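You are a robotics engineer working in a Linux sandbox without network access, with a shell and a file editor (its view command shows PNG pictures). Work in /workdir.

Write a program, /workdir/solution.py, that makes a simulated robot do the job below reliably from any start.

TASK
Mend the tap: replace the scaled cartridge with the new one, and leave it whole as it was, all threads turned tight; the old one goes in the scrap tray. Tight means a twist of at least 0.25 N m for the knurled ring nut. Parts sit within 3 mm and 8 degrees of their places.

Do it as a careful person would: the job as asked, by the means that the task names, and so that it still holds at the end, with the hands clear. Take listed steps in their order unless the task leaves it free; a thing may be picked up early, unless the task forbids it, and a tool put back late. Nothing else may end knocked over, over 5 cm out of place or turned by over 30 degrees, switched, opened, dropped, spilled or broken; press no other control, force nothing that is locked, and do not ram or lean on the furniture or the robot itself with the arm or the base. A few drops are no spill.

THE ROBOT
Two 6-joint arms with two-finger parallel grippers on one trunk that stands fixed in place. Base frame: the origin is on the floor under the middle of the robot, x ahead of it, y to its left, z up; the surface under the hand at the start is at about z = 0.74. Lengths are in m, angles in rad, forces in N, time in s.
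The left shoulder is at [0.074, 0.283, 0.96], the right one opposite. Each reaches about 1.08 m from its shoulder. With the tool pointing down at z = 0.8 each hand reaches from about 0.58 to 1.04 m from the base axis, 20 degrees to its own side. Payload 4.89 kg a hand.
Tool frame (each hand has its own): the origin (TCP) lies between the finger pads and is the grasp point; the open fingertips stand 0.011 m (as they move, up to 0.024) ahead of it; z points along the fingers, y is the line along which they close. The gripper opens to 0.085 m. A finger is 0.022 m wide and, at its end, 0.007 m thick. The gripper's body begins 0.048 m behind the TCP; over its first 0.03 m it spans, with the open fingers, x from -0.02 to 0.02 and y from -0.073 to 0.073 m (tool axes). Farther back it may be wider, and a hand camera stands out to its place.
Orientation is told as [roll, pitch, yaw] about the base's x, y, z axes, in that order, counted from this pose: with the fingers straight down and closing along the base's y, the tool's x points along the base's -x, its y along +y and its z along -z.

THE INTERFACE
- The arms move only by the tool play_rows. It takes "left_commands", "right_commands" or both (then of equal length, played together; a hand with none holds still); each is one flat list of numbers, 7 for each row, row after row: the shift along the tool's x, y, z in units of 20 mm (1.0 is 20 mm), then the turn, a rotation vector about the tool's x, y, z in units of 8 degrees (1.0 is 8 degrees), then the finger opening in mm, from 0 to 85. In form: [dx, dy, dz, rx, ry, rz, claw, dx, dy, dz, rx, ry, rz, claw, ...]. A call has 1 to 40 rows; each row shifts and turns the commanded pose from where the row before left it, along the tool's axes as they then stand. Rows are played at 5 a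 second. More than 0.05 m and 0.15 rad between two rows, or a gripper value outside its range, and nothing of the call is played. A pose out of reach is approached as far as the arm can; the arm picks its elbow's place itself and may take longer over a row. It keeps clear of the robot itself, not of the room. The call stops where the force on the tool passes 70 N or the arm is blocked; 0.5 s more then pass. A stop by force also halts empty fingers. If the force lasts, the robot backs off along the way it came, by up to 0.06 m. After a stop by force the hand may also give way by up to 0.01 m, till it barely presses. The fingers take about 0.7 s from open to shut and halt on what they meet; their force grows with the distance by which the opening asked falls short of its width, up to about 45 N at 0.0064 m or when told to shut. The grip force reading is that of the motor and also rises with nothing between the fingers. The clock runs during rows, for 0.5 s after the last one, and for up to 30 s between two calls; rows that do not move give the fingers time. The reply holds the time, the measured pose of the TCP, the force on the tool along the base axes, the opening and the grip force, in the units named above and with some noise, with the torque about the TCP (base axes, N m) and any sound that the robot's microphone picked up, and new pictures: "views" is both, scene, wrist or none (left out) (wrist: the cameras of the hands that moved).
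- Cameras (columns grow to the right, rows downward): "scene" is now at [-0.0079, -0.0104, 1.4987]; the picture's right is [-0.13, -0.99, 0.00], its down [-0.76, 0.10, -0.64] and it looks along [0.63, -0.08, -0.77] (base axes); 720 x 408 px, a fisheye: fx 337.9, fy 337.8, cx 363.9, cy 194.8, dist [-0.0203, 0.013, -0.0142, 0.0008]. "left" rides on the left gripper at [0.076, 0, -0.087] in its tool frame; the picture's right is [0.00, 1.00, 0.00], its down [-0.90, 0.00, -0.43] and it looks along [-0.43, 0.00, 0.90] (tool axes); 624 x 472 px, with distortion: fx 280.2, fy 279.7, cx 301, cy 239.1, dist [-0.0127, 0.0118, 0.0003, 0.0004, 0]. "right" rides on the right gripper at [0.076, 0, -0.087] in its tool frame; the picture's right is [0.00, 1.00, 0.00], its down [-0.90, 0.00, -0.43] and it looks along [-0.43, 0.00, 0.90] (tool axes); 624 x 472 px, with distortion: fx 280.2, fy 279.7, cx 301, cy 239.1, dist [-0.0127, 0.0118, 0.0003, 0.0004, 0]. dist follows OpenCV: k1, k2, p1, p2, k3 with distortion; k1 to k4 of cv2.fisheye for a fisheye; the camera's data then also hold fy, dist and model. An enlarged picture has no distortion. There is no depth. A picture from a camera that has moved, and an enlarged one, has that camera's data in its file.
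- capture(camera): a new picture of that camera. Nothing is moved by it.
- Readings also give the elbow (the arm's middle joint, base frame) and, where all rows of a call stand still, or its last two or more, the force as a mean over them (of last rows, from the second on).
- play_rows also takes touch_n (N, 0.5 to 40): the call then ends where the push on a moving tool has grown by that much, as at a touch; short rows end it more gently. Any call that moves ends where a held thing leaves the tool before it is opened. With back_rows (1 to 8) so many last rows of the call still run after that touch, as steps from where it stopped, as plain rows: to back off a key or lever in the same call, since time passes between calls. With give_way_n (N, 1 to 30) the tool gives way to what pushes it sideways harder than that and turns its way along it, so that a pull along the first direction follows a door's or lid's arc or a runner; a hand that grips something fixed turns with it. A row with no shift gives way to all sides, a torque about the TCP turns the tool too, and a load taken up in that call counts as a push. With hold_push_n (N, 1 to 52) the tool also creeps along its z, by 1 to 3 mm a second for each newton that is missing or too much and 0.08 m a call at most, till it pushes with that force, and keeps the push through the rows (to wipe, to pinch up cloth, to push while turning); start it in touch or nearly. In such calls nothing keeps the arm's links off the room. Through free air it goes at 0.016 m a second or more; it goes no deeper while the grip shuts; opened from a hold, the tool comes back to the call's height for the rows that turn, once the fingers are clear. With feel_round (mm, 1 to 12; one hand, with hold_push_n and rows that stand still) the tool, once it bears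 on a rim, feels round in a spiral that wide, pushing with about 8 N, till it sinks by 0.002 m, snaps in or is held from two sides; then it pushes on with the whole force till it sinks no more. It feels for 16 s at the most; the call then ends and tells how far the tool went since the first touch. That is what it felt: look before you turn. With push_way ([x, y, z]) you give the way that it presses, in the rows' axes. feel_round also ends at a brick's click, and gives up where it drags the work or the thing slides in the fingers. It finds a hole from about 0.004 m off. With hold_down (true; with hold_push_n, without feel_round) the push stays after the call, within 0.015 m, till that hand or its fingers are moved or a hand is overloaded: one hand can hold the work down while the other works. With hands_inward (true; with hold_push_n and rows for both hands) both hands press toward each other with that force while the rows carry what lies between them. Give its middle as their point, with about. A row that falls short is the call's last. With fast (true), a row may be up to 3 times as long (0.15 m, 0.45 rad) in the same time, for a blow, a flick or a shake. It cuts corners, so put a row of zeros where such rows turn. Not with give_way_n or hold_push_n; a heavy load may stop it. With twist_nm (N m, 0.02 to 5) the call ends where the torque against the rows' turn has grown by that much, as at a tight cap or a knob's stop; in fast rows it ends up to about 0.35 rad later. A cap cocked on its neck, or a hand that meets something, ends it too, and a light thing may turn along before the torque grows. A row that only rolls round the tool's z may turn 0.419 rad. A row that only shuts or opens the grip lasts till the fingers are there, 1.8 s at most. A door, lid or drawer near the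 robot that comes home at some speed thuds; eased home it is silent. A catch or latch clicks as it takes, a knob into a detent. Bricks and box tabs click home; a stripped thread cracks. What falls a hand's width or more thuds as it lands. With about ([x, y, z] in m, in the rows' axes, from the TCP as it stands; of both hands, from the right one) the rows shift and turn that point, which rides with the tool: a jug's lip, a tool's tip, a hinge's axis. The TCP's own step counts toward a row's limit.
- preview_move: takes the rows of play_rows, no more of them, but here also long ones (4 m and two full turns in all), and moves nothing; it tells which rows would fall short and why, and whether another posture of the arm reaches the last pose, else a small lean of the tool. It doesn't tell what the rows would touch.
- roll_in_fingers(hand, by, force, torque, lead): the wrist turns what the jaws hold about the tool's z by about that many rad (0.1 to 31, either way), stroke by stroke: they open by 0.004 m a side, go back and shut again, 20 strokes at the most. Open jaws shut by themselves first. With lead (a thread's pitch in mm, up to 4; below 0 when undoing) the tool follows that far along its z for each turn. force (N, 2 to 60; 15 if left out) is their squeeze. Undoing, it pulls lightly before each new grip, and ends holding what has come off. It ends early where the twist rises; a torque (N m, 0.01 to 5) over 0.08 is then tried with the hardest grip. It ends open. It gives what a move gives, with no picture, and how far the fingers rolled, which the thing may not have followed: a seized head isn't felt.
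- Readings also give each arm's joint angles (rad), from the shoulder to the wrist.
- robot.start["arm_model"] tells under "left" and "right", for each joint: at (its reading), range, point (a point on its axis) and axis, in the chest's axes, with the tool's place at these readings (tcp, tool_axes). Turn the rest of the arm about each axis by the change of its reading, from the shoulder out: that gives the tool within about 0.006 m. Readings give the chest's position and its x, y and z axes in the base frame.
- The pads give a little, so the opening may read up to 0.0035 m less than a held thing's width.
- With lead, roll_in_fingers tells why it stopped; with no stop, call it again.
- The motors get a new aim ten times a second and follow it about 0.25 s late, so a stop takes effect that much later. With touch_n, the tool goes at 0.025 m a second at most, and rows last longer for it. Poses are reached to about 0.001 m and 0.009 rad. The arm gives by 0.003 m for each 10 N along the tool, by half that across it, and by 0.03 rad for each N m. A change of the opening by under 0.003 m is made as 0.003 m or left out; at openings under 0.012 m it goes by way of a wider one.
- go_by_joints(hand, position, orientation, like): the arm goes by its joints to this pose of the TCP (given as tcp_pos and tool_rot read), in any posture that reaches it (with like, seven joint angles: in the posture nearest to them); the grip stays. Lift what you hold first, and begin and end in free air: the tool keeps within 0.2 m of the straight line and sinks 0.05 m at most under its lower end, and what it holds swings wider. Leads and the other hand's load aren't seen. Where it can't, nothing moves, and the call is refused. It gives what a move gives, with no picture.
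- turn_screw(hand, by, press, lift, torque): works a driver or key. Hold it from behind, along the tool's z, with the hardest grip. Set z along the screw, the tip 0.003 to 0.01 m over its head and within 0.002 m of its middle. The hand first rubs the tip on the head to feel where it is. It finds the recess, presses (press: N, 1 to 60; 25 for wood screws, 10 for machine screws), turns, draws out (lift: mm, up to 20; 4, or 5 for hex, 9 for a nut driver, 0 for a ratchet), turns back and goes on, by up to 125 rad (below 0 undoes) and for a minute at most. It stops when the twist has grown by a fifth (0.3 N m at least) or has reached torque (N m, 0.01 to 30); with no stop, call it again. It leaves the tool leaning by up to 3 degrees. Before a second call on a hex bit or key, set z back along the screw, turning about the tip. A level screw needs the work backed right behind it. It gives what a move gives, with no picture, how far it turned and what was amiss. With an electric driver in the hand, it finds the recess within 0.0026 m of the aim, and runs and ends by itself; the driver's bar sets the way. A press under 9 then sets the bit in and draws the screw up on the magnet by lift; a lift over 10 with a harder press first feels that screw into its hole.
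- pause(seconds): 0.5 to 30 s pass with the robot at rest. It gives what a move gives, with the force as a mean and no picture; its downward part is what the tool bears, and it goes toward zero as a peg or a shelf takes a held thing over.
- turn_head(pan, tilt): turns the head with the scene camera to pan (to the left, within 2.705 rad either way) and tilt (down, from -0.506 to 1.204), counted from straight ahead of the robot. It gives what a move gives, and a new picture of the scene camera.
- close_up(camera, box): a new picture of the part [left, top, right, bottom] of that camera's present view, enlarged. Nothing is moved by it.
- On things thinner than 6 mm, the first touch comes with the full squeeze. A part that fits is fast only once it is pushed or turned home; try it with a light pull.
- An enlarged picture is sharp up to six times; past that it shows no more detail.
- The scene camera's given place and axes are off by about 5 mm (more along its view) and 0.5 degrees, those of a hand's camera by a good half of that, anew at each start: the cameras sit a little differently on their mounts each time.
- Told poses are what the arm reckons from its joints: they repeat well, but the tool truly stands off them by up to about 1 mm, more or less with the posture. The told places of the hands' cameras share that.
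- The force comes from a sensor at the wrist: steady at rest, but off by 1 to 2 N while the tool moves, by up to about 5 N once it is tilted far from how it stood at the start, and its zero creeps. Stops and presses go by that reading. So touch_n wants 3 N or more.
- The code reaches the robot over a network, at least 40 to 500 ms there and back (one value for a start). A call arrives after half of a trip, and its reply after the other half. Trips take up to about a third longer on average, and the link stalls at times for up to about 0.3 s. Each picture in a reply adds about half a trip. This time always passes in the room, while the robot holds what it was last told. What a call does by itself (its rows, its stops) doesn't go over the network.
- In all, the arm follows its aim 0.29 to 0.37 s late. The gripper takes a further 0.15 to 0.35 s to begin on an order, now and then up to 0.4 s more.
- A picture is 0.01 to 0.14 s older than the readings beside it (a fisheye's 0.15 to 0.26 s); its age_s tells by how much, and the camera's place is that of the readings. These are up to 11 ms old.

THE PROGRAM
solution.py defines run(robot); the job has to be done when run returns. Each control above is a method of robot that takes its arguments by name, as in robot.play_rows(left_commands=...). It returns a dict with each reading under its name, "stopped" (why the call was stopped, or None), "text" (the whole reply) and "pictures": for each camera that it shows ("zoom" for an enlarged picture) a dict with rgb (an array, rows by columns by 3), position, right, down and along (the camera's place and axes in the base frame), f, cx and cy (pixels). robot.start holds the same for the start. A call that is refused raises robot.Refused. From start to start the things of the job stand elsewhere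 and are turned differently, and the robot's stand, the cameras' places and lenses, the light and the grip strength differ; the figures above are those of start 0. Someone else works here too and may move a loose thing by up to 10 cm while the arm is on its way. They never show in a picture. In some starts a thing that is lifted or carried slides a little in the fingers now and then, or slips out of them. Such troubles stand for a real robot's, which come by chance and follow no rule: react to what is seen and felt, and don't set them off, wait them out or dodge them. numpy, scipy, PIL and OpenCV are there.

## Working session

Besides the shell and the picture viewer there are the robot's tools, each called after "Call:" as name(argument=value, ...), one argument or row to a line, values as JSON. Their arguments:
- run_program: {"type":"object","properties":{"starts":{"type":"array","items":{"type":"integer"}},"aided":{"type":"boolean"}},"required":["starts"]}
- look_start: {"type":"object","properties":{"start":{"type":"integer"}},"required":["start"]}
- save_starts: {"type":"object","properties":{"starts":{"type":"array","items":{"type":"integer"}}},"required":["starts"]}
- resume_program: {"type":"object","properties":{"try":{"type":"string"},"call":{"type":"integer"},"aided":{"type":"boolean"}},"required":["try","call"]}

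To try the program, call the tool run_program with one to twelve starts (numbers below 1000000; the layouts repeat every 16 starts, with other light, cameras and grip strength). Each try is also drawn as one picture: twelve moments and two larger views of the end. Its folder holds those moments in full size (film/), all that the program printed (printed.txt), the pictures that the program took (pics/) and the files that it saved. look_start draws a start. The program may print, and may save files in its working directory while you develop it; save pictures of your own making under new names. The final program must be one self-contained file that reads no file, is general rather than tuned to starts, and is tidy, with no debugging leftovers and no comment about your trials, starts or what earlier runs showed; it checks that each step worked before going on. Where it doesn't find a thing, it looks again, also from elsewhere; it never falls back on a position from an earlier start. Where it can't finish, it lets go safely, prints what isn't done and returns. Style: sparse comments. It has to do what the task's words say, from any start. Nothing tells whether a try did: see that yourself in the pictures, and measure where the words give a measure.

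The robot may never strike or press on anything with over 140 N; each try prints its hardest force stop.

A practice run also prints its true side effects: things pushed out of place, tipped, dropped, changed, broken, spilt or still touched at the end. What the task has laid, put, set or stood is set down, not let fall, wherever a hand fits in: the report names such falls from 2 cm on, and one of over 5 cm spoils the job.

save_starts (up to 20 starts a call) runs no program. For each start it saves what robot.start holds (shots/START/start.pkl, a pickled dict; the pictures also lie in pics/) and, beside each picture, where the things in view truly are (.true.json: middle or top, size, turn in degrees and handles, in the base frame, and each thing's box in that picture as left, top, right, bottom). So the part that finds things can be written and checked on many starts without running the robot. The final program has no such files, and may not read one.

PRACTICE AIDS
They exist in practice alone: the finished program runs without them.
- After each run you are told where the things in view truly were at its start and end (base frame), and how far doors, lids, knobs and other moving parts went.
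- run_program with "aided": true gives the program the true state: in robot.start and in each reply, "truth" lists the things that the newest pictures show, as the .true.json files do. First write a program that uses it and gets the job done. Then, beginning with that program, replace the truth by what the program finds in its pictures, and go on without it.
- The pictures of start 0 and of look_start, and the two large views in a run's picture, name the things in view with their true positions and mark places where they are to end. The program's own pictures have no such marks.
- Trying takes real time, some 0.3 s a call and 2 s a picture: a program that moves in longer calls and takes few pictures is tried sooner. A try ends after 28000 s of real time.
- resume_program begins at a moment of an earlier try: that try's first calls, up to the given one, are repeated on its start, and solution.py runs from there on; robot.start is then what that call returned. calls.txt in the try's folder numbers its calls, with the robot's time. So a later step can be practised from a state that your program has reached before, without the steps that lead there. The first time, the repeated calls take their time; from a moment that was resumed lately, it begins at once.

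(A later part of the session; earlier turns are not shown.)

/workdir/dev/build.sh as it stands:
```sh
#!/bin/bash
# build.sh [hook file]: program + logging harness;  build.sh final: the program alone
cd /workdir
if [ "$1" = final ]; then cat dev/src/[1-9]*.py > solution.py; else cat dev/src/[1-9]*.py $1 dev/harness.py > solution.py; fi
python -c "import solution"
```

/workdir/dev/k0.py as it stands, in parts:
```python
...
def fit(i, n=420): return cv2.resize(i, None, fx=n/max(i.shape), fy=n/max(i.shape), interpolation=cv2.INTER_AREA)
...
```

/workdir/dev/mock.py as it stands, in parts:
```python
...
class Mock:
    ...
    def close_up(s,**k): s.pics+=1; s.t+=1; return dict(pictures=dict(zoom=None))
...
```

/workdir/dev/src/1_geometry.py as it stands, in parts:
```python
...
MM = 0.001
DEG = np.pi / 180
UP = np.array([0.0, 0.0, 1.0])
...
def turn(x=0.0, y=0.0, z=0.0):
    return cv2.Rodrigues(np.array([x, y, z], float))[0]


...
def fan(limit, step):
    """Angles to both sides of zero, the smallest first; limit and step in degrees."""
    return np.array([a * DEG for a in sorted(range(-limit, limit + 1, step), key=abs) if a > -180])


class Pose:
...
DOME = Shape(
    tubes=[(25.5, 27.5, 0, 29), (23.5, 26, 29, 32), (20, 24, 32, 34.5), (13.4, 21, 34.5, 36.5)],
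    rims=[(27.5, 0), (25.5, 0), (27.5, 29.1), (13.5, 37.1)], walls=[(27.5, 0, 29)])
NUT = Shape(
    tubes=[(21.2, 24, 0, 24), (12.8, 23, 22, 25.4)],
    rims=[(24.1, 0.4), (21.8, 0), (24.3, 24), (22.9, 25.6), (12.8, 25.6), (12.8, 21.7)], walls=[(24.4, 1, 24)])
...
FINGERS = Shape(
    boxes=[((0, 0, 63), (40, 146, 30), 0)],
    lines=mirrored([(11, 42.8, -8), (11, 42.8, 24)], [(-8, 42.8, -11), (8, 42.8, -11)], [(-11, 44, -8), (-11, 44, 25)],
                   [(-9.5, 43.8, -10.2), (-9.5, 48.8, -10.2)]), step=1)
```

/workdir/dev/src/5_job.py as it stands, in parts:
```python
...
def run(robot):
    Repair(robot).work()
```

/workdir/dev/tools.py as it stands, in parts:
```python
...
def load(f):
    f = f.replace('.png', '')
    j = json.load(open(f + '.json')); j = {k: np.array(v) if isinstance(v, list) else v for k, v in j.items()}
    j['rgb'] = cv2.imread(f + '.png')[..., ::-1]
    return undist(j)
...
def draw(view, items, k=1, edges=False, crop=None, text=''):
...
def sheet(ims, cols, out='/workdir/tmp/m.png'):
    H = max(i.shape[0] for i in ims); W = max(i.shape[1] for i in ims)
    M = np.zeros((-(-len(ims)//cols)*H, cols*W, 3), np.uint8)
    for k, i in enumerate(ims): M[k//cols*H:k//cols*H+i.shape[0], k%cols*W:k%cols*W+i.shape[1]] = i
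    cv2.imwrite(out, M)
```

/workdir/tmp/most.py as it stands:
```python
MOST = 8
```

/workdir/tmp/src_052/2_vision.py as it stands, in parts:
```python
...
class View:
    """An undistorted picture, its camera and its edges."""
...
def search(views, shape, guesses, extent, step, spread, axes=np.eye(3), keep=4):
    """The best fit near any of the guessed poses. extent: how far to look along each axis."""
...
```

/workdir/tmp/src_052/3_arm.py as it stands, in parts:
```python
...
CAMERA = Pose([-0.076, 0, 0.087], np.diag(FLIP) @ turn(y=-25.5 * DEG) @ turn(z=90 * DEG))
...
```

Call:
run_program(
  starts=[81,83,84,85,86,87,88,1010,5003],
)

```text
start 81: the program ran to its end; ended at 634 s after 377 calls; force stops 0; side effects: none; picture: runs/053_start81/film.png
truly, at the start (base frame, m): mixer tap middle [0.858, 0.012, 0.802], turned 94.0 degrees; new cartridge middle [0.833, 0.237, 0.776], turned 80.0 degrees; chrome dome middle [0.835, 0.01, 0.871], turned 94.0 degrees; tap lever middle [0.866, 0.013, 0.906], turned 94.0 degrees; tap scrap top [0.781, -0.265, 0.744], turned 113.0 degrees; small teal t-shirt middle [0.547, -0.221, 0.777], its own corners (two of the hem, then the upper outer ends) [[0.477, -0.222, 0.742], [0.531, -0.223, 0.741], [0.574, -0.316, 0.741], [0.487, -0.14, 0.745]], the middle of its top edge [0.638, -0.228, 0.741], 20% lying open; leaflet middle [0.501, 0.142, 0.873], turned 90.0 degrees; scrap tray middle [0.781, -0.265, 0.754], turned 113.0 degrees
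truly, at the end (base frame, m): mixer tap middle [0.857, 0.012, 0.802], turned 95.0 degrees; new cartridge middle [0.836, 0.01, 0.872], turned 93.0 degrees; chrome dome middle [0.834, 0.01, 0.871], turned 95.0 degrees; tap lever middle [0.866, 0.013, 0.906], turned 95.0 degrees; scaled cartridge middle [0.783, -0.27, 0.776], turned 88.0 degrees; tap scrap top [0.781, -0.265, 0.744], turned 113.0 degrees

start 83: the program ran to its end; ended at 344 s after 166 calls; force stops 0; side effects: none; picture: runs/053_start83/film.png
truly, at the start (base frame, m): mixer tap middle [0.7, 0.125, 0.802], turned 69.0 degrees; new cartridge middle [0.657, 0.359, 0.776], turned 70.0 degrees; chrome dome middle [0.679, 0.133, 0.871], turned 69.0 degrees; tap lever middle [0.708, 0.122, 0.906], turned 69.0 degrees; tap scrap top [0.692, -0.179, 0.744], turned 75.0 degrees; scrap tray middle [0.692, -0.179, 0.754], turned 75.0 degrees; leaflet middle [0.406, 0.329, 0.873], turned 87.0 degrees; small teal t-shirt middle [0.397, -0.071, 0.777], its own corners (two of the hem, then the upper outer ends) [[0.327, -0.072, 0.742], [0.382, -0.073, 0.741], [0.424, -0.165, 0.741], [0.337, 0.01, 0.745]], the middle of its top edge [0.488, -0.078, 0.741], 20% lying open
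truly, at the end (base frame, m): mixer tap middle [0.7, 0.125, 0.802], turned 69.0 degrees; new cartridge middle [0.657, 0.359, 0.776], turned 70.0 degrees; knurled ring nut middle [0.692, 0.414, 0.762], turned -62.0 degrees; chrome dome middle [0.645, -0.025, 0.759], turned 69.0 degrees; tap lever middle [0.8, 0.259, 0.756], turned 69.0 degrees; scaled cartridge middle [0.68, 0.133, 0.872], turned 69.0 degrees; tap scrap top [0.692, -0.179, 0.744], turned 75.0 degrees
Setback: something was in the way of the ring nut
Setback: the left arm finds no clear way
Setback: the left arm finds no clear way
Setback: the left arm finds no clear way
Setback: the left arm finds no clear way
Setback: the left arm finds no clear way
Setback: the left arm finds no clear way
Setback: the left arm finds no clear way
Setback: the left arm finds no clear way
Setback: the left arm finds no clear way
Not done: take off the ring nut
Not done: scrap the old cartridge
Not done: fit the new cartridge
Not done: fit the ring nut
Not done: fit the dome
Not done: fit the lever

start 84: the program ran to its end; ended at 713 s after 387 calls; force stops 0; side effects: none; picture: runs/053_start84/film.png
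truly, at the start (base frame, m): mixer tap middle [0.742, -0.009, 0.802], turned 80.0 degrees; new cartridge middle [0.842, 0.184, 0.776], turned 121.0 degrees; chrome dome middle [0.72, -0.005, 0.871], turned 80.0 degrees; tap lever middle [0.751, -0.011, 0.906], turned 80.0 degrees; tap scrap top [0.79, -0.235, 0.744], turned 128.0 degrees; leaflet middle [0.502, 0.308, 0.873], turned 86.0 degrees; small teal t-shirt middle [0.497, -0.121, 0.777], its own corners (two of the hem, then the upper outer ends) [[0.427, -0.122, 0.742], [0.481, -0.123, 0.741], [0.524, -0.216, 0.741], [0.437, -0.04, 0.745]], the middle of its top edge [0.588, -0.128, 0.741], 20% lying open; scrap tray middle [0.79, -0.235, 0.754], turned 128.0 degrees; white spares dish middle [0.841, 0.183, 0.746], turned 121.0 degrees
truly, at the end (base frame, m): mixer tap middle [0.742, -0.009, 0.802], turned 80.0 degrees; new cartridge middle [0.722, -0.005, 0.872], turned 80.0 degrees; chrome dome middle [0.72, -0.005, 0.871], turned 79.0 degrees; tap lever middle [0.751, -0.01, 0.906], turned 81.0 degrees; scaled cartridge middle [0.79, -0.241, 0.776], turned 80.0 degrees; tap scrap top [0.79, -0.235, 0.744], turned 128.0 degrees; leaflet middle [0.502, 0.308, 0.873], turned 86.0 degrees
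Setback: the lever is not where it was last seen

start 85: the program ran to its end; ended at 694 s after 373 calls; force stops 0; side effects: none; picture: runs/053_start85/film.png
truly, at the start (base frame, m): mixer tap middle [0.876, 0.11, 0.802], turned 33.0 degrees; new cartridge middle [0.783, 0.358, 0.776], turned 112.0 degrees; chrome dome middle [0.863, 0.129, 0.871], turned 33.0 degrees; tap lever middle [0.88, 0.102, 0.906], turned 33.0 degrees; tap scrap top [0.7, -0.171, 0.744], turned 121.0 degrees; leaflet middle [0.467, 0.282, 0.873], turned 87.0 degrees; scrap tray middle [0.7, -0.171, 0.754], turned 121.0 degrees; small teal t-shirt middle [0.497, -0.071, 0.777], its own corners (two of the hem, then the upper outer ends) [[0.427, -0.072, 0.742], [0.481, -0.073, 0.741], [0.524, -0.166, 0.741], [0.437, 0.01, 0.745]], the middle of its top edge [0.588, -0.078, 0.741], 20% lying open
truly, at the end (base frame, m): mixer tap middle [0.876, 0.11, 0.802], turned 33.0 degrees; new cartridge middle [0.864, 0.128, 0.872], turned 34.0 degrees; chrome dome middle [0.863, 0.129, 0.871], turned 33.0 degrees; tap lever middle [0.88, 0.102, 0.906], turned 32.0 degrees; scaled cartridge middle [0.702, -0.175, 0.776], turned 33.0 degrees; tap scrap top [0.7, -0.171, 0.744], turned 121.0 degrees

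start 86: the program ran to its end; ended at 776 s after 388 calls; force stops 0; side effects: none; picture: runs/053_start86/film.png
truly, at the start (base frame, m): mixer tap middle [0.698, -0.011, 0.802], turned 118.0 degrees; new cartridge middle [0.661, 0.223, 0.776], turned 72.0 degrees; chrome dome middle [0.678, -0.022, 0.871], turned 118.0 degrees; tap lever middle [0.706, -0.007, 0.906], turned 118.0 degrees; tap scrap top [0.615, -0.251, 0.744], turned 127.0 degrees; scrap tray middle [0.615, -0.251, 0.754], turned 127.0 degrees; leaflet middle [0.357, 0.107, 0.873], turned 99.0 degrees; small teal t-shirt middle [0.397, -0.221, 0.777], its own corners (two of the hem, then the upper outer ends) [[0.327, -0.222, 0.742], [0.382, -0.223, 0.741], [0.424, -0.315, 0.741], [0.337, -0.14, 0.745]], the middle of its top edge [0.488, -0.228, 0.741], 20% lying open; white spares dish middle [0.66, 0.224, 0.746], turned 72.0 degrees
truly, at the end (base frame, m): mixer tap middle [0.698, -0.011, 0.802], turned 119.0 degrees; new cartridge middle [0.679, -0.022, 0.872], turned 119.0 degrees; chrome dome middle [0.678, -0.022, 0.871], turned 120.0 degrees; tap lever middle [0.705, -0.006, 0.906], turned 120.0 degrees; scaled cartridge middle [0.615, -0.249, 0.776], turned 118.0 degrees; tap scrap top [0.615, -0.251, 0.744], turned 127.0 degrees

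start 87: the program ran to its end; ended at 657 s after 374 calls; force stops 0; side effects: none; picture: runs/053_start87/film.png
truly, at the start (base frame, m): mixer tap middle [0.839, 0.009, 0.802], turned 80.0 degrees; new cartridge middle [0.803, 0.233, 0.776], turned 61.0 degrees; chrome dome middle [0.816, 0.013, 0.871], turned 80.0 degrees; tap lever middle [0.847, 0.007, 0.906], turned 80.0 degrees; tap scrap top [0.754, -0.22, 0.744], turned 80.0 degrees; leaflet middle [0.547, 0.311, 0.873], turned 91.0 degrees; small teal t-shirt middle [0.547, -0.121, 0.777], its own corners (two of the hem, then the upper outer ends) [[0.477, -0.122, 0.742], [0.531, -0.123, 0.741], [0.574, -0.216, 0.741], [0.487, -0.04, 0.745]], the middle of its top edge [0.638, -0.128, 0.741], 20% lying open; scrap tray middle [0.754, -0.22, 0.754], turned 80.0 degrees
truly, at the end (base frame, m): mixer tap middle [0.838, 0.009, 0.802], turned 80.0 degrees; new cartridge middle [0.817, 0.013, 0.872], turned 77.0 degrees; chrome dome middle [0.816, 0.013, 0.871], turned 80.0 degrees; tap lever middle [0.847, 0.008, 0.906], turned 80.0 degrees; scaled cartridge middle [0.736, -0.183, 0.776], turned 14.0 degrees; tap scrap top [0.754, -0.22, 0.744], turned 80.0 degrees; leaflet middle [0.547, 0.311, 0.873], turned 91.0 degrees

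start 88: the program ran to its end; ended at 936 s after 479 calls; force stops 0; side effects: none; picture: runs/053_start88/film.png
truly, at the start (base frame, m): mixer tap middle [0.764, 0.147, 0.802], turned 61.0 degrees; new cartridge middle [0.769, 0.372, 0.776], turned 77.0 degrees; chrome dome middle [0.743, 0.158, 0.871], turned 61.0 degrees; tap lever middle [0.771, 0.142, 0.906], turned 61.0 degrees; tap scrap top [0.715, -0.088, 0.744], turned 82.0 degrees; leaflet middle [0.502, 0.291, 0.873], turned 94.0 degrees; small teal t-shirt middle [0.497, -0.071, 0.777], its own corners (two of the hem, then the upper outer ends) [[0.427, -0.072, 0.742], [0.482, -0.073, 0.741], [0.524, -0.165, 0.741], [0.437, 0.01, 0.745]], the middle of its top edge [0.588, -0.078, 0.741], 20% lying open; white spares dish middle [0.767, 0.372, 0.746], turned 77.0 degrees; scrap tray middle [0.715, -0.088, 0.754], turned 82.0 degrees
truly, at the end (base frame, m): mixer tap middle [0.764, 0.146, 0.802], turned 61.0 degrees; new cartridge middle [0.745, 0.156, 0.872], turned 60.0 degrees; chrome dome middle [0.744, 0.157, 0.871], turned 4.0 degrees; tap lever middle [0.772, 0.143, 0.906], turned 62.0 degrees; scaled cartridge middle [0.716, -0.082, 0.776], turned 61.0 degrees; tap scrap top [0.715, -0.088, 0.744], turned 82.0 degrees; leaflet middle [0.502, 0.291, 0.873], turned 94.0 degrees
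Setback: the dome did not go onto the tap

start 1010: the program ran to its end; ended at 681 s after 380 calls; force stops 0; side effects: none; picture: runs/053_start1010/film.png
truly, at the start (base frame, m): mixer tap middle [0.807, -0.046, 0.802], turned 85.0 degrees; new cartridge middle [0.734, 0.188, 0.776], turned 73.0 degrees; chrome dome middle [0.784, -0.044, 0.871], turned 85.0 degrees; tap lever middle [0.815, -0.047, 0.906], turned 85.0 degrees; tap scrap top [0.682, -0.253, 0.744], turned 98.0 degrees; scrap tray middle [0.682, -0.253, 0.754], turned 98.0 degrees; leaflet middle [0.456, 0.153, 0.873], turned 107.0 degrees; small teal t-shirt middle [0.447, -0.221, 0.777], its own corners (two of the hem, then the upper outer ends) [[0.377, -0.222, 0.742], [0.432, -0.223, 0.741], [0.474, -0.315, 0.741], [0.387, -0.14, 0.745]], the middle of its top edge [0.538, -0.228, 0.741], 20% lying open
truly, at the end (base frame, m): mixer tap middle [0.807, -0.046, 0.802], turned 85.0 degrees; new cartridge middle [0.786, -0.044, 0.872], turned 85.0 degrees; chrome dome middle [0.784, -0.044, 0.871], turned 85.0 degrees; tap lever middle [0.815, -0.046, 0.906], turned 85.0 degrees; scaled cartridge middle [0.681, -0.256, 0.776], turned 85.0 degrees; tap scrap top [0.682, -0.253, 0.744], turned 98.0 degrees

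start 5003: the program ran to its end; ended at 161 s after 83 calls; force stops 0; side effects: tap worn is still touched; picture: runs/053_start5003/film.png
truly, at the start (base frame, m): mixer tap middle [0.764, -0.138, 0.802], turned 76.0 degrees; new cartridge middle [0.647, 0.188, 0.776], turned 99.0 degrees; chrome dome middle [0.742, -0.132, 0.871], turned 76.0 degrees; tap lever middle [0.773, -0.14, 0.906], turned 76.0 degrees; tap scrap top [0.699, -0.346, 0.744], turned 96.0 degrees; leaflet middle [0.417, 0.171, 0.873], turned 95.0 degrees; scrap tray middle [0.699, -0.346, 0.754], turned 96.0 degrees; white spares dish middle [0.645, 0.187, 0.746], turned 99.0 degrees; small teal t-shirt middle [0.397, -0.271, 0.777], its own corners (two of the hem, then the upper outer ends) [[0.327, -0.272, 0.742], [0.382, -0.273, 0.741], [0.424, -0.365, 0.741], [0.337, -0.19, 0.745]], the middle of its top edge [0.488, -0.278, 0.741], 20% lying open
truly, at the end (base frame, m): mixer tap middle [0.696, -0.392, 1.074], turned 157.0 degrees; new cartridge middle [0.647, 0.188, 0.776], turned 99.0 degrees; knurled ring nut middle [0.691, -0.406, 1.142], turned 157.0 degrees; chrome dome middle [0.691, -0.406, 1.145], turned 157.0 degrees; tap lever middle [0.763, -0.326, 0.765], turned -118.0 degrees; scaled cartridge middle [0.692, -0.404, 1.146], turned 157.0 degrees; tap scrap top [0.696, -0.347, 0.744], turned 96.0 degrees
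Setback: the fingers slid off the lever
Setback: the fingers missed the lever
Setback: the right arm fell short of its goal
Setback: the right arm fell short of its goal
Setback: the right arm fell short of its goal
Setback: the right arm fell short of its goal
Setback: the right arm fell short of its goal
Setback: the right arm fell short of its goal
Setback: the right arm fell short of its goal
Setback: the right arm fell short of its goal
Not done: take off the lever
Not done: take off the dome
Not done: take off the ring nut
Not done: scrap the old cartridge
Not done: fit the new cartridge
Not done: fit the ring nut
Not done: fit the dome
Not done: fit the lever
```

View /workdir/runs/053_start5003/film.png

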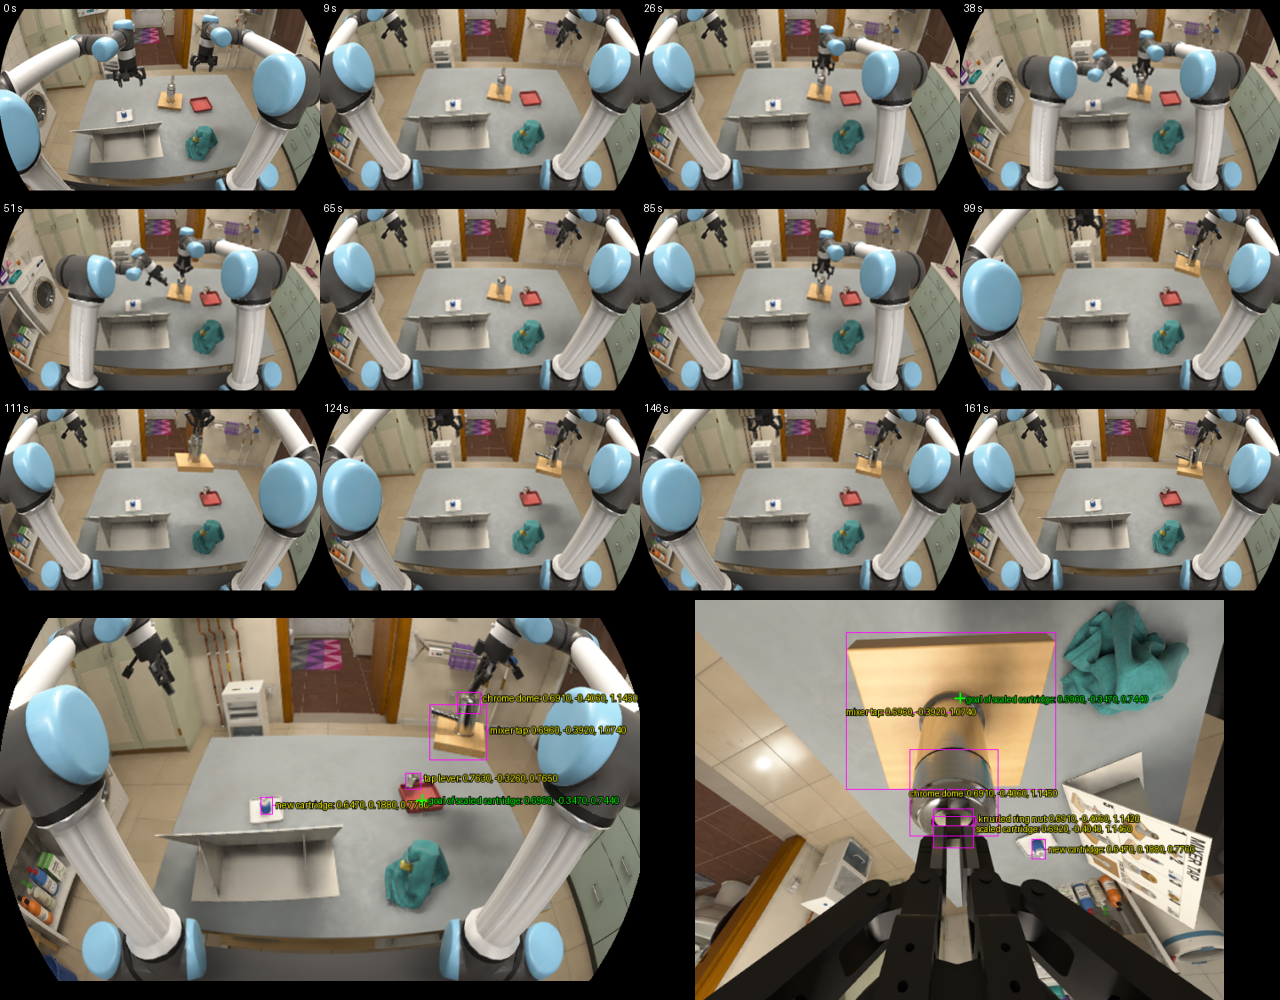

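View /workdir/runs/053_start83/film.png

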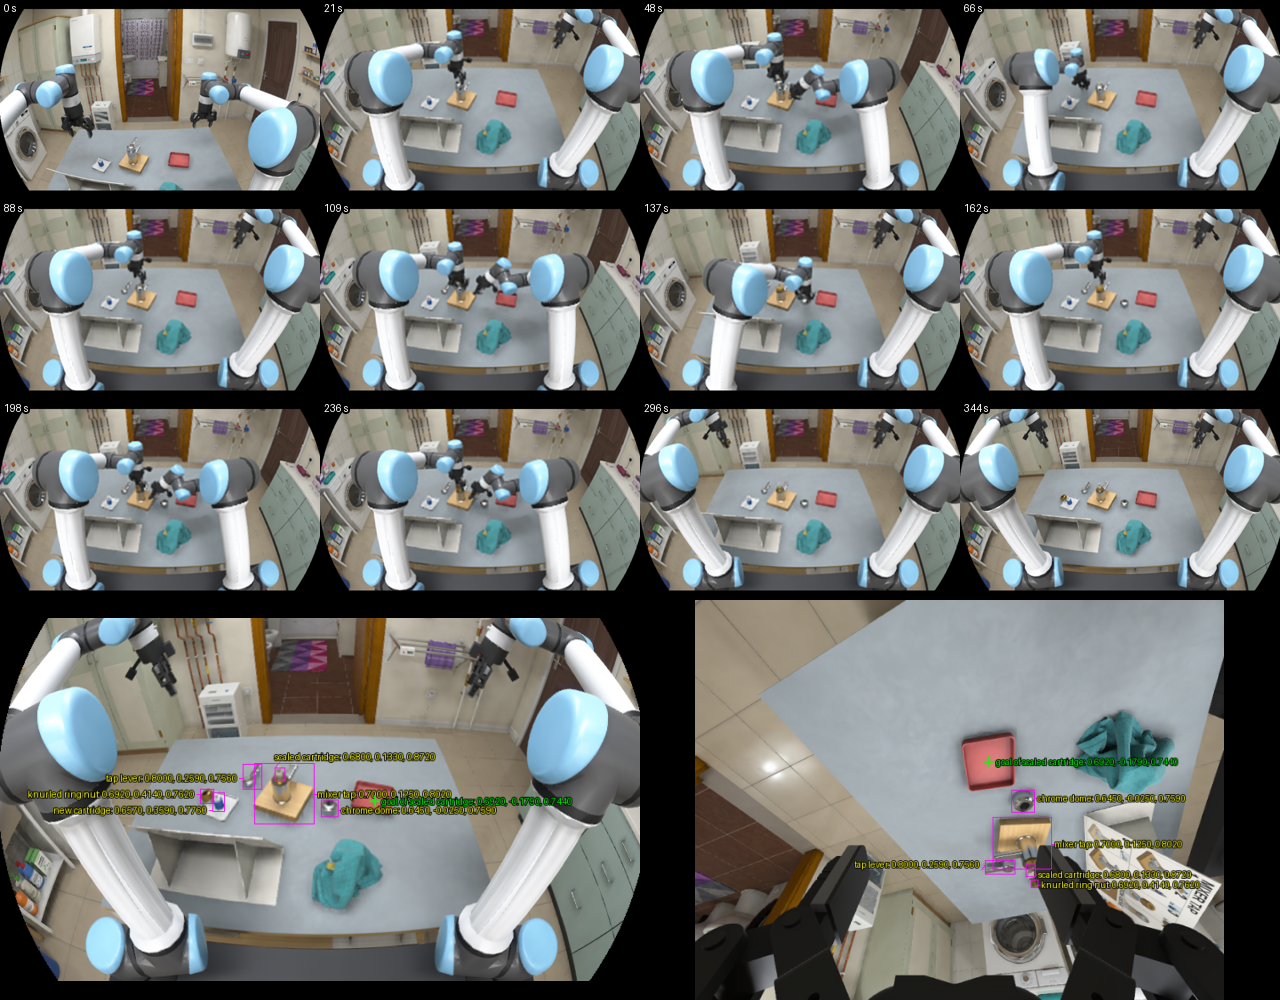

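```bash
cd /workdir && sed -n 118,145p runs/053_start83/calls.txt | tr '\n' ';'; ls runs/053_start83/pics | tr '\n' ' '; sed -n 18,40p runs/053_start5003/calls.txt | tr '\n' ';'; cat dev/tools.py
```

```text
118 256.3 s play_rows;119 257.9 s play_rows;120 261.7 s play_rows;121 263.9 s play_rows;122 265.9 s play_rows;123 271.9 s play_rows;124 273.1 s play_rows;125 273.4 s close_up;126 274.9 s play_rows;127 276.1 s play_rows;128 279.9 s play_rows;129 281.8 s play_rows;130 285.6 s play_rows;131 286.8 s play_rows;132 287.1 s close_up;133 287.5 s close_up;134 288.0 s close_up;135 290.5 s close_up;136 291.0 s close_up;137 291.5 s close_up;138 293.2 s close_up;139 293.8 s close_up;140 294.2 s close_up;141 296.0 s close_up;142 296.5 s close_up;143 296.9 s close_up;144 298.7 s close_up;145 299.1 s close_up;000_left.json 000_left.png 000_right.json 000_right.png 000_scene.json 000_scene.png 001_scene.json 001_scene.png 003_zoom.json 003_zoom.png 007_zoom.json 007_zoom.png 008_zoom.json 008_zoom.png 009_zoom.json 009_zoom.png 010_zoom.json 010_zoom.png 013_zoom.json 013_zoom.png 016_zoom.json 016_zoom.png 038_zoom.json 038_zoom.png 045_zoom.json 045_zoom.png 050_zoom.json 050_zoom.png 051_zoom.json 051_zoom.png 052_zoom.json 052_zoom.png 056_zoom.json 056_zoom.png 060_zoom.json 060_zoom.png 083_zoom.json 083_zoom.png 089_zoom.json 089_zoom.png 094_zoom.json 094_zoom.png 095_zoom.json 095_zoom.png 096_zoom.json 096_zoom.png 101_zoom.json 101_zoom.png 104_zoom.json 104_zoom.png 155_zoom.json 155_zoom.png 163_zoom.json 163_zoom.png 164_zoom.json 164_zoom.png 165_zoom.json 165_zoom.png 166_zoom.json 166_zoom.png 167_zoom.json 167_zoom.png 168_zoom.json 168_zoom.png 169_zoom.json 169_zoom.png 170_zoom.json 170_zoom.png 171_zoom.json 171_zoom.png 172_zoom.json 172_zoom.png 174_zoom.json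 174_zoom.png 175_zoom.json 175_zoom.png 176_zoom.json 176_zoom.png 177_zoom.json 177_zoom.png 178_zoom.json 178_zoom.png 179_zoom.json 179_zoom.png 180_zoom.json 180_zoom.png 181_zoom.json 181_zoom.png 182_zoom.json 182_zoom.png 183_zoom.json 183_zoom.png 184_zoom.json 184_zoom.png 185_zoom.json 185_zoom.png 186_zoom.json 186_zoom.png 187_zoom.json 187_zoom.png 188_zoom.json 188_zoom.png 189_zoom.json 189_zoom.png 190_zoom.json 190_zoom.png 18 30.1 s play_rows;19 32.2 s play_rows;20 34.6 s play_rows;21 38.2 s play_rows;22 39.5 s play_rows;23 43.0 s play_rows;24 44.6 s play_rows;25 48.2 s play_rows;26 49.5 s play_rows;27 51.3 s play_rows;28 52.6 s play_rows;29 56.2 s play_rows;30 58.4 s play_rows;31 61.9 s play_rows;32 63.0 s play_rows;33 65.0 s play_rows;34 65.3 s close_up;35 65.8 s close_up;36 66.3 s close_up;37 72.1 s play_rows;38 73.2 s play_rows;39 73.5 s close_up;40 79.1 s play_rows;import json, pickle, glob, cv2, numpy as np
np.set_printoptions(precision=2, suppress=True, linewidth=200)
def load(f):
    f = f.replace('.png', '')
    j = json.load(open(f + '.json')); j = {k: np.array(v) if isinstance(v, list) else v for k, v in j.items()}
    j['rgb'] = cv2.imread(f + '.png')[..., ::-1]
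    return undist(j)
def undist(j):
    if 'dist' not in j: return j
    j = dict(j); K = np.array([[j['f'], 0, j['cx']], [0, j['fy'], j['cy']], [0, 0, 1.]]); N = K.copy(); N[1, 1] = j['f']
    size = j['rgb'].shape[1::-1]
    m = (cv2.fisheye if j['model'] == 'fisheye' else cv2).initUndistortRectifyMap(K, np.array(j.pop('dist'), float), np.eye(3), N, size, cv2.CV_32FC1)
    j['rgb'] = cv2.remap(np.ascontiguousarray(j['rgb']), *m, cv2.INTER_CUBIC, borderMode=cv2.BORDER_REPLICATE)
    return j
def draw(view, items, k=1, edges=False, crop=None, text=''):
    im = cv2.resize(view.rgb[..., ::-1], None, fx=k, fy=k, interpolation=cv2.INTER_CUBIC)
    if edges:
        for (u, v), s in zip(view.edges, view.strength):
            im[min(int((v+.5)*k), im.shape[0]-1), min(int((u+.5)*k), im.shape[1]-1)] = (255, int(255*(1-s)), 0)
    allp = []
    for shape, pose in items:
        P, T = shape.outline(pose, view.camera.p)
        if not len(P): continue
        q = view.match(P, T, 0.0002)[2]
        for (u, v), s in zip(view.project(P), q):
            if abs(u) < 5e3 and abs(v) < 5e3: cv2.circle(im, (int(((u+.5)*k-.5)*16), int(((v+.5)*k-.5)*16)), 20, (0, 255, 0) if s > .25 else (0, 0, 255), -1, cv2.LINE_AA, 4); allp.append((u*k, v*k))
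    if crop:
        a = np.array(allp); c = (a.min(0)+a.max(0))/2; s = crop/(1.15*(a.max(0)-a.min(0)).max())
        im = cv2.warpAffine(im, np.array([[s, 0, crop/2-s*c[0]], [0, s, crop/2-s*c[1]]]), (crop, crop), flags=cv2.INTER_LINEAR)
    im = np.ascontiguousarray(im); cv2.putText(im, text, (3, 13), 0, .45, (255, 0, 255), 1)
    return im
def sheet(ims, cols, out='/workdir/tmp/m.png'):
    H = max(i.shape[0] for i in ims); W = max(i.shape[1] for i in ims)
    M = np.zeros((-(-len(ims)//cols)*H, cols*W, 3), np.uint8)
    for k, i in enumerate(ims): M[k//cols*H:k//cols*H+i.shape[0], k%cols*W:k%cols*W+i.shape[1]] = i
    cv2.imwrite(out, M)
```

```bash
cd /workdir && cat > dev/k19.py <<'E'
import sys; sys.path.insert(0,'dev')
from k0 import *
ims=[]
for a in sys.argv[1:]:
    run,*ks=a.split(':'); fs=sorted(glob.glob(f'runs/{run}/pics/*_zoom.png'))
    for k in ks:
        im=fit(cv2.imread(fs[int(k)]),400); cv2.putText(im,f'{run[-6:]} {k}',(3,15),0,.5,(255,0,255),1); ims.append(im)
sheet(ims,4)
E
grep close_up runs/053_start88/calls.txt | awk '{printf "%d:%s ", NR-1, $1}'; python dev/k19.py 053_start83:21:22:23:24 053_start5003:5:6:10:11
```

```text
0:3 1:5 2:6 3:7 4:8 5:10 6:12 7:32 8:38 9:42 10:43 11:44 12:47 13:50 14:69 15:74 16:78 17:79 18:80 19:82 20:85 21:121 22:126 23:130 24:131 25:132 26:135 27:138 28:157 29:158 30:163 31:167 32:168 33:169 34:172 35:174 36:177 37:184 38:185 39:203 40:206 41:210 42:211 43:212 44:215 45:217 46:225 47:226 48:319 49:322 50:326 51:327 52:328 53:331 54:333 55:340 56:341 57:351 58:353 59:356 60:365 61:367 62:369 63:372 64:378 65:385 66:386 67:387 68:390 69:393 70:396 71:399 72:402 73:409 74:410 75:428 76:431 77:435 78:436 79:437 80:440 81:442 82:450 83:451 84:470 85:473 86:477 87:478 88:479 
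```

View /workdir/tmp/m.png

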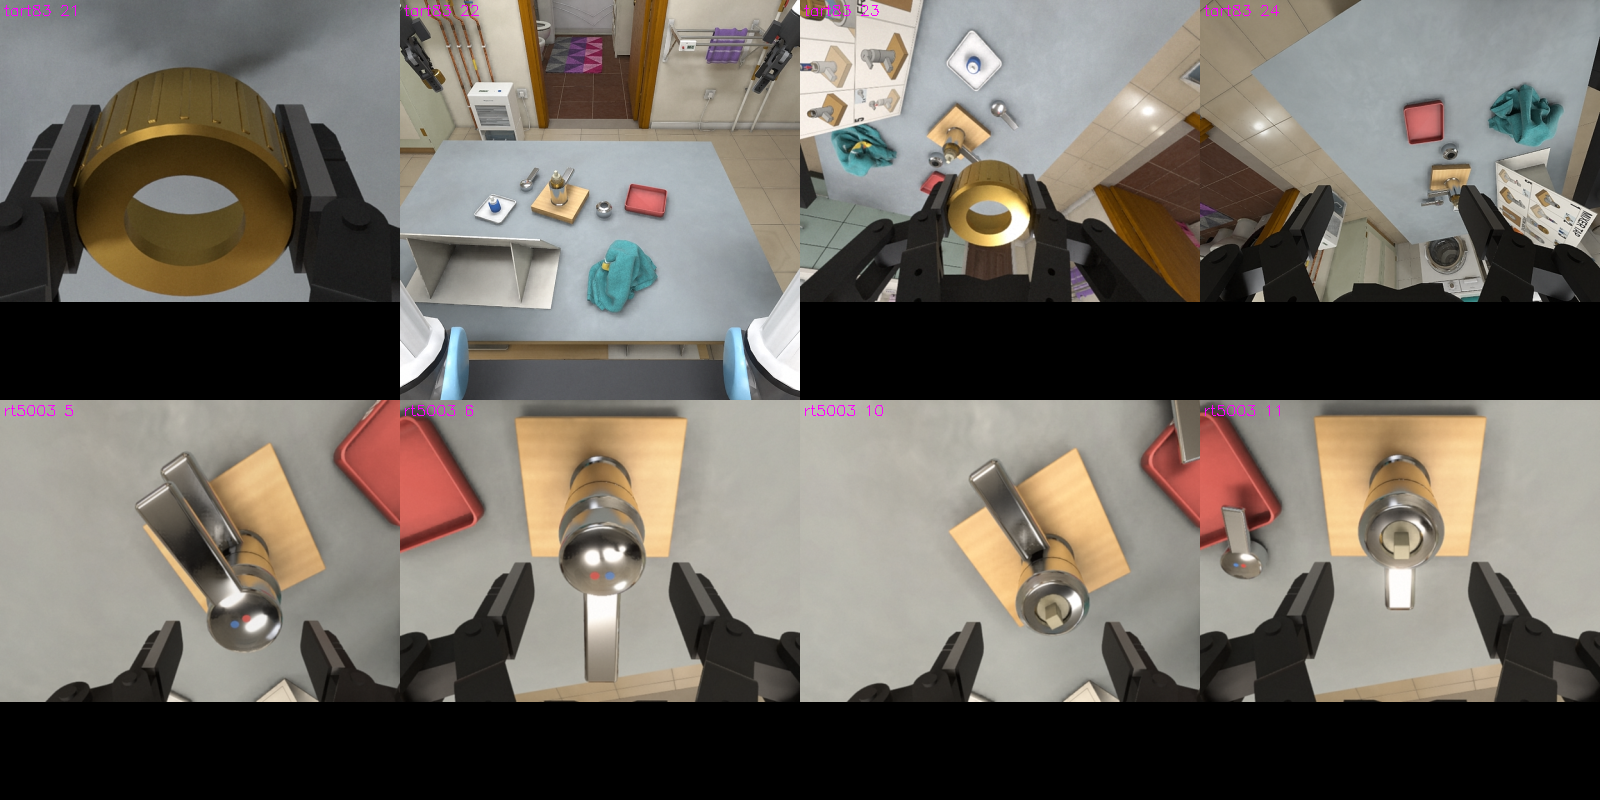

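```bash
cd /workdir && cat > dev/k20.py <<'E'
import sys; sys.path.insert(0,'dev')
from k0 import *
def pics(run): return [load(f) for f in sorted(glob.glob(f'/workdir/runs/{run}/pics/*_zoom.png'))]
def corr(pic):
    v=View(pic); hand=v.camera*CAMERA.inv
    sc,seen=search([v],FINGERS,[hand],(0.008,0.008,0.012),MM,[0.005]*3+[0.001,0.001,0.005],v.camera.R)
    return v.camera.inv*hand*seen.inv*v.camera
if __name__=='__main__':
    ims=[]
    for run,k,shape,hold in (('053_start83',21,NUT,.0245),('053_start88',56,DOME,.0253),('053_start88',59,DOME,.0253),('053_start88',62,DOME,.0253),('053_start88',63,DOME,.0253),('053_start88',74,DOME,.0253)):
        P=pics(run); c=corr(P[0]); v=View(P[k],c); hand=View(P[k]).camera*CAMERA.inv; held=Pose(-hold*UP)
        spread=(0.005,0.0005,0.005,0.005,0.05,0.001)
        for name,(sc,p) in (('wide',search([v],shape,[hand*Pose(R=turn(y=l))*held for l in fan(24,4)],(0.014,0,0.018),MM,spread,hand.R,keep=8)),('near',search([v],shape,[hand*held],(0.002,0,0.003),MM,spread,hand.R))):
            s=hand.inv*p; print(run,k,name,round(sc,2),s.p*1000,s.rotvec/DEG, 'hand',hand.p*1000); ims.append(fit(draw(v,[(shape,p)],text=f'{k} {name}'),400))
    sheet(ims,4)
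E
python dev/k20.py
```

```text
053_start83 21 wide 0.58 [ -1.08   0.07 -12.13] [-0.01  0.06  0.  ] hand [806.05 368.81 799.69]
053_start83 21 near 0.12 [  3.14   0.11 -24.  ] [0.01 1.75 0.  ] hand [806.05 368.81 799.69]
053_start88 56 wide 0.48 [ -1.8   -0.1  -23.24] [-0.    0.06 -0.  ] hand [745.31 155.58 951.2 ]
053_start88 56 near 0.48 [ -1.79  -0.1  -23.25] [-0.    0.05  0.  ] hand [745.31 155.58 951.2 ]
053_start88 59 wide 0.5 [ -3.29  -0.09 -22.78] [0.04 8.64 0.  ] hand [746.91 156.56 949.26]
053_start88 59 near 0.29 [ -1.98  -0.08 -22.9 ] [0.  3.4 0. ] hand [746.91 156.56 949.26]
053_start88 62 wide 0.47 [ -4.7    0.   -22.02] [-0.02 17.78 -0.  ] hand [744.32 156.8  949.29]
053_start88 62 near 0.19 [  1.31   0.03 -23.78] [-0.    0.06 -0.  ] hand [744.32 156.8  949.29]
053_start88 63 wide 0.48 [ -4.91   0.03 -21.99] [-0.04 18.42 -0.  ] hand [838.78 496.44 798.87]
053_start88 63 near 0.18 [  1.41   0.1  -24.05] [-0.01 -0.42  0.  ] hand [838.78 496.44 798.87]
053_start88 74 wide 0.48 [ -1.03  -0.09 -23.71] [-0.01  0.76 -0.  ] hand [745.11 155.86 951.27]
053_start88 74 near 0.46 [ -0.91  -0.12 -23.5 ] [-0.03  0.09  0.  ] hand [745.11 155.86 951.27]
```

View /workdir/tmp/m.png

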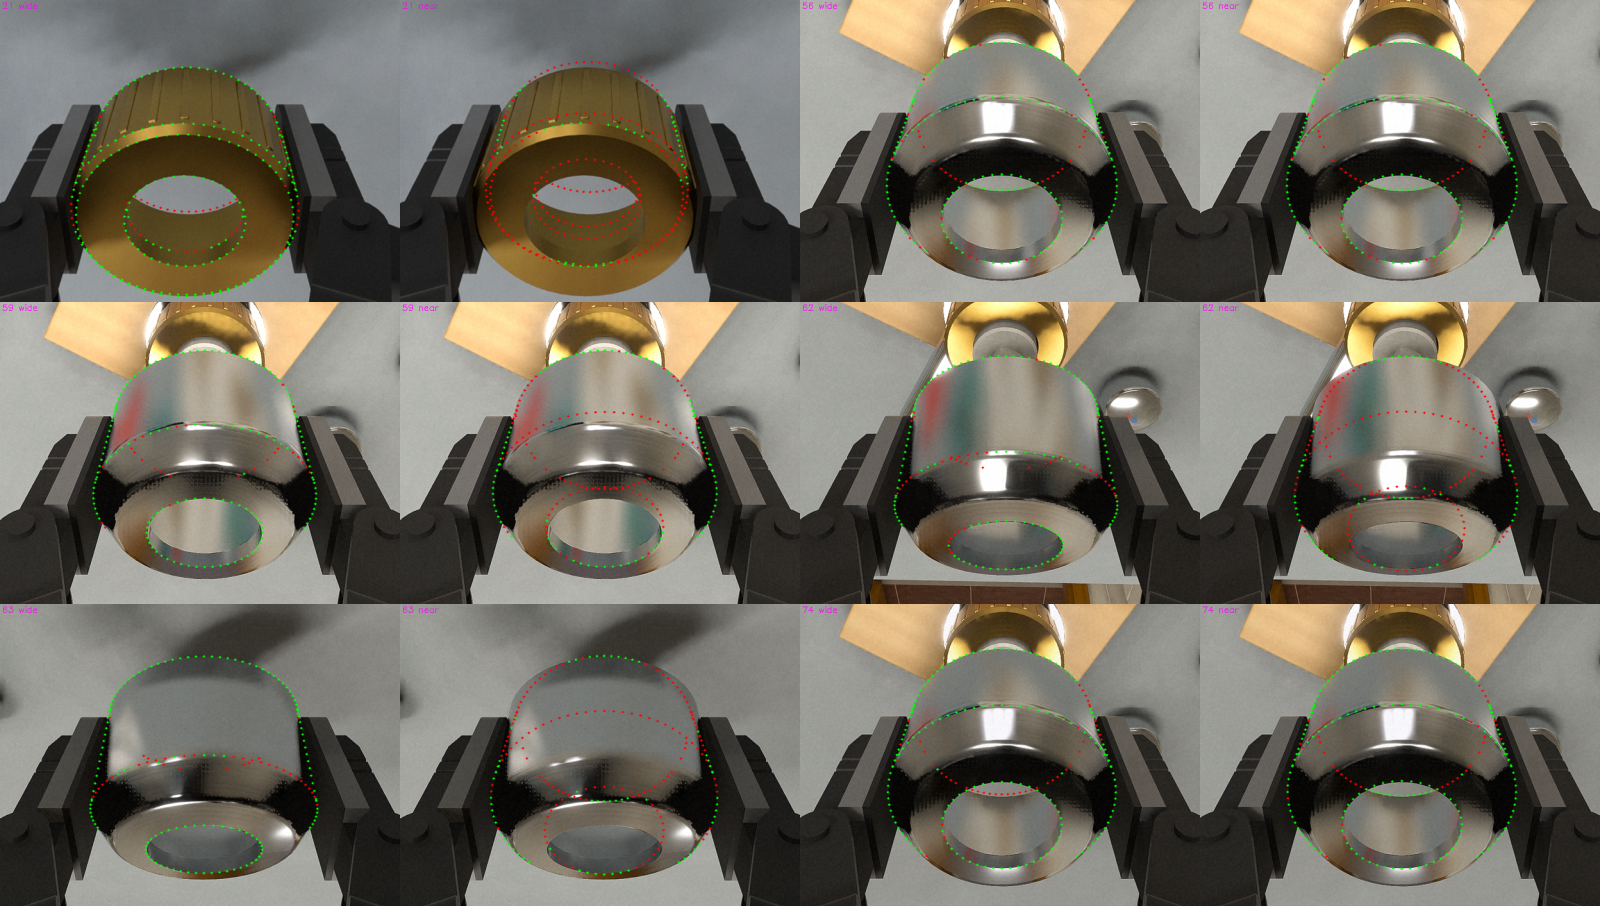

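```bash
cd /workdir && sed -n 80,124p runs/053_start83/calls.txt | awk '{printf "%s:%.1f%s ", $1, $2-p, ($4=="close_up"?"c":""); p=$2}'; echo; sed -n 84,122p runs/053_start88/calls.txt | awk '{printf "%s:%.1f%s ", $1, $2-p, ($4=="close_up"?"c":""); p=$2}'; echo; grep unscrew runs/045_start42/rows.txt | cut -c1-190; dev/build.sh tmp/most.py
```

```text
80:167.3 81:1.1 82:0.4c 83:1.5 84:3.7 85:2.5 86:3.7 87:1.1 88:3.8 89:1.7 90:1.2 91:1.8 92:2.4 93:2.2 94:3.6 95:1.2 96:2.5 97:3.6 98:2.5 99:3.5 100:1.2 101:1.6 102:3.7 103:2.4 104:3.6 105:1.3 106:1.5 107:3.6 108:2.5 109:3.5 110:2.1 111:1.2 112:2.4 113:1.8 114:3.6 115:2.3 116:3.6 117:1.9 118:1.2 119:1.6 120:3.8 121:2.2 122:2.0 123:6.0 124:1.2 
84:163.5 85:0.2c 86:1.5 87:3.5 88:2.4 89:4.8 90:3.7 91:1.7 92:1.9 93:1.1 94:2.1 95:2.3 96:3.5 97:1.0 98:2.4 99:3.5 100:2.3 101:3.5 102:1.1 103:2.7 104:3.5 105:2.3 106:3.5 107:1.0 108:1.7 109:3.6 110:2.3 111:3.5 112:1.9 113:1.9 114:1.5 115:3.5 116:1.1 117:2.1 118:1.7 119:6.5 120:1.1 121:0.2c 122:1.4 
92 175.4 pick/unscrew right n=1 claw=62 [0.7138,-0.0038,0.8784] [0.0,-0.005,0.382] [-0.1,0.3,0.0] [-0.04,-0.01,0.0] 0.0629 0.1 other [-1.9, 1.4, 14.8] None
93 177.7 pick/unscrew right n=7 claw=62 [0.7136,-0.0041,0.879] [0.003,0.0,-2.234] [-0.2,-0.1,0.3] [0.0,-0.04,0.0] 0.0629 0.1 other [-1.7, 1.6, 14.5] None
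94 180.0 pick/unscrew right n=1 claw=0 [0.7137,-0.0041,0.8797] [0.005,0.002,-2.234] [1.6,1.5,1.6] [-0.23,0.21,0.06] 0.0484 43.5 other [-1.8, 1.8, 14.5] None
95 183.5 pick/unscrew right n=13 claw=0 [0.7136,-0.0039,0.8817] [0.003,0.0,3.0] [2.1,1.7,-5.6] [-0.15,0.2,-0.04] 0.0484 43.3 other [-2.3, 1.5, 15.1] None
96 184.7 pick/unscrew right n=1 claw=0 [0.7136,-0.0039,0.8816] [0.003,0.002,3.0] [2.0,0.8,-0.5] [-0.31,0.18,0.02] 0.0484 43.5 other [-1.7, 1.7, 14.3] None
97 186.2 pick/unscrew right n=1 claw=62 [0.7139,-0.0039,0.8817] [-0.002,0.004,2.998] [-0.4,0.0,-0.8] [0.01,-0.08,-0.01] 0.0629 0.1 other [-1.9, 1.6, 14.6] None
98 189.6 pick/unscrew right n=13 claw=62 [0.7138,-0.004,0.8798] [0.003,0.002,-2.234] [0.0,0.2,0.0] [-0.03,-0.02,-0.01] 0.0629 0.1 other [-1.8, 1.8, 14.7] None
99 192.0 pick/unscrew right n=1 claw=0 [0.7139,-0.0044,0.8802] [0.005,0.003,-2.234] [4.5,-0.7,-0.2] [0.38,-0.1,-0.05] 0.0484 43.6 other [-0.5, 0.4, 13.4] None
100 195.7 pick/unscrew right n=13 claw=0 [0.7137,-0.0038,0.8821] [0.003,0.0,2.998] [-1.5,-0.2,-7.0] [-0.02,-0.05,-0.04] 0.0484 43.1 other [-2.1, 1.4, 14.7] None
101 196.7 pick/unscrew right n=1 claw=0 [0.7137,-0.0038,0.8821] [0.003,0.0,3.002] [-3.8,-0.4,-1.5] [-0.1,0.05,-0.05] 0.0484 44.0 other [-1.7, 1.6, 14.5] None
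102 198.6 pick/unscrew right n=1 claw=62 [0.7134,-0.0038,0.8824] [0.003,0.002,3.002] [-0.5,0.5,-0.5] [-0.06,-0.07,0.0] 0.0629 0.1 other [-1.5, 1.8, 14.6] None
103 202.1 pick/unscrew right n=13 claw=62 [0.7142,-0.0039,0.8825] [0.002,0.004,-2.238] [-0.2,-0.2,-0.6] [0.04,-0.04,0.0] 0.0629 0.0 other [-1.7, 1.8, 15.3] None
104 204.5 pick/unscrew right n=1 claw=0 [0.7139,-0.0041,0.8829] [0.004,0.004,-2.236] [1.6,0.3,1.6] [-0.02,0.0,0.01] 0.0484 43.3 other [-1.6, 1.4, 14.7] None
105 207.9 pick/unscrew right n=13 claw=0 [0.7139,-0.0039,0.8846] [0.004,0.002,2.999] [3.2,0.9,-5.7] [0.05,-0.06,-0.04] 0.0484 43.7 other [-1.9, 1.4, 15.4] None
106 209.0 pick/unscrew right n=1 claw=0 [0.7139,-0.0039,0.8846] [0.002,0.002,3.002] [1.9,0.4,-0.6] [0.0,-0.02,0.03] 0.0484 43.1 other [-1.9, 1.6, 15.2] None
107 210.5 pick/unscrew right n=1 claw=62 [0.7142,-0.004,0.8842] [0.002,0.002,3.002] [0.2,0.1,-0.3] [-0.01,0.02,0.0] 0.0629 0.0 other [-1.8, 1.6, 14.8] None
108 213.9 pick/unscrew right n=13 claw=62 [0.7139,-0.0041,0.885] [0.002,0.004,-2.237] [-0.5,0.3,-0.2] [-0.04,-0.08,0.0] 0.0629 0.1 other [-1.5, 1.8, 15.1] None
109 216.3 pick/unscrew right n=1 claw=0 [0.7139,-0.0044,0.8842] [0.004,0.004,-2.236] [1.4,0.5,-0.1] [-0.03,0.0,0.02] 0.0484 43.8 other [-1.5, 1.2, 14.7] None
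110 219.8 pick/unscrew right n=13 claw=0 [0.7141,-0.0038,0.8893] [-0.004,0.003,2.998] [-0.2,0.1,-1.4] [-0.02,-0.03,0.0] 0.0484 43.1 other [-1.7, 1.7, 15.0] None
111 221.7 pick/unscrew right n=5 claw=0 [0.7136,-0.0038,0.8986] [-0.004,0.003,2.998] [-0.3,-0.1,-1.2] [0.02,-0.04,-0.01] 0.0484 43.3 other [-1.7, 1.2, 14.8] None
```

```bash
cd /workdir && cat > solution.py <<'E'
def run(robot):
    s = robot.start
    print({k: s.get(k) for k in ('left_tcp_pos', 'left_opening', 'left_wrist_force', 'right_wrist_force', 'stopped', 'heard')})
    r = robot.close_up(camera='left', box=[160, 150, 460, 420])
    print([(t['name'], t['foot_top_z'], t['tilt']) for t in r['truth'] if 'nut' in t['name']])
E
```

```text
(no output)
```

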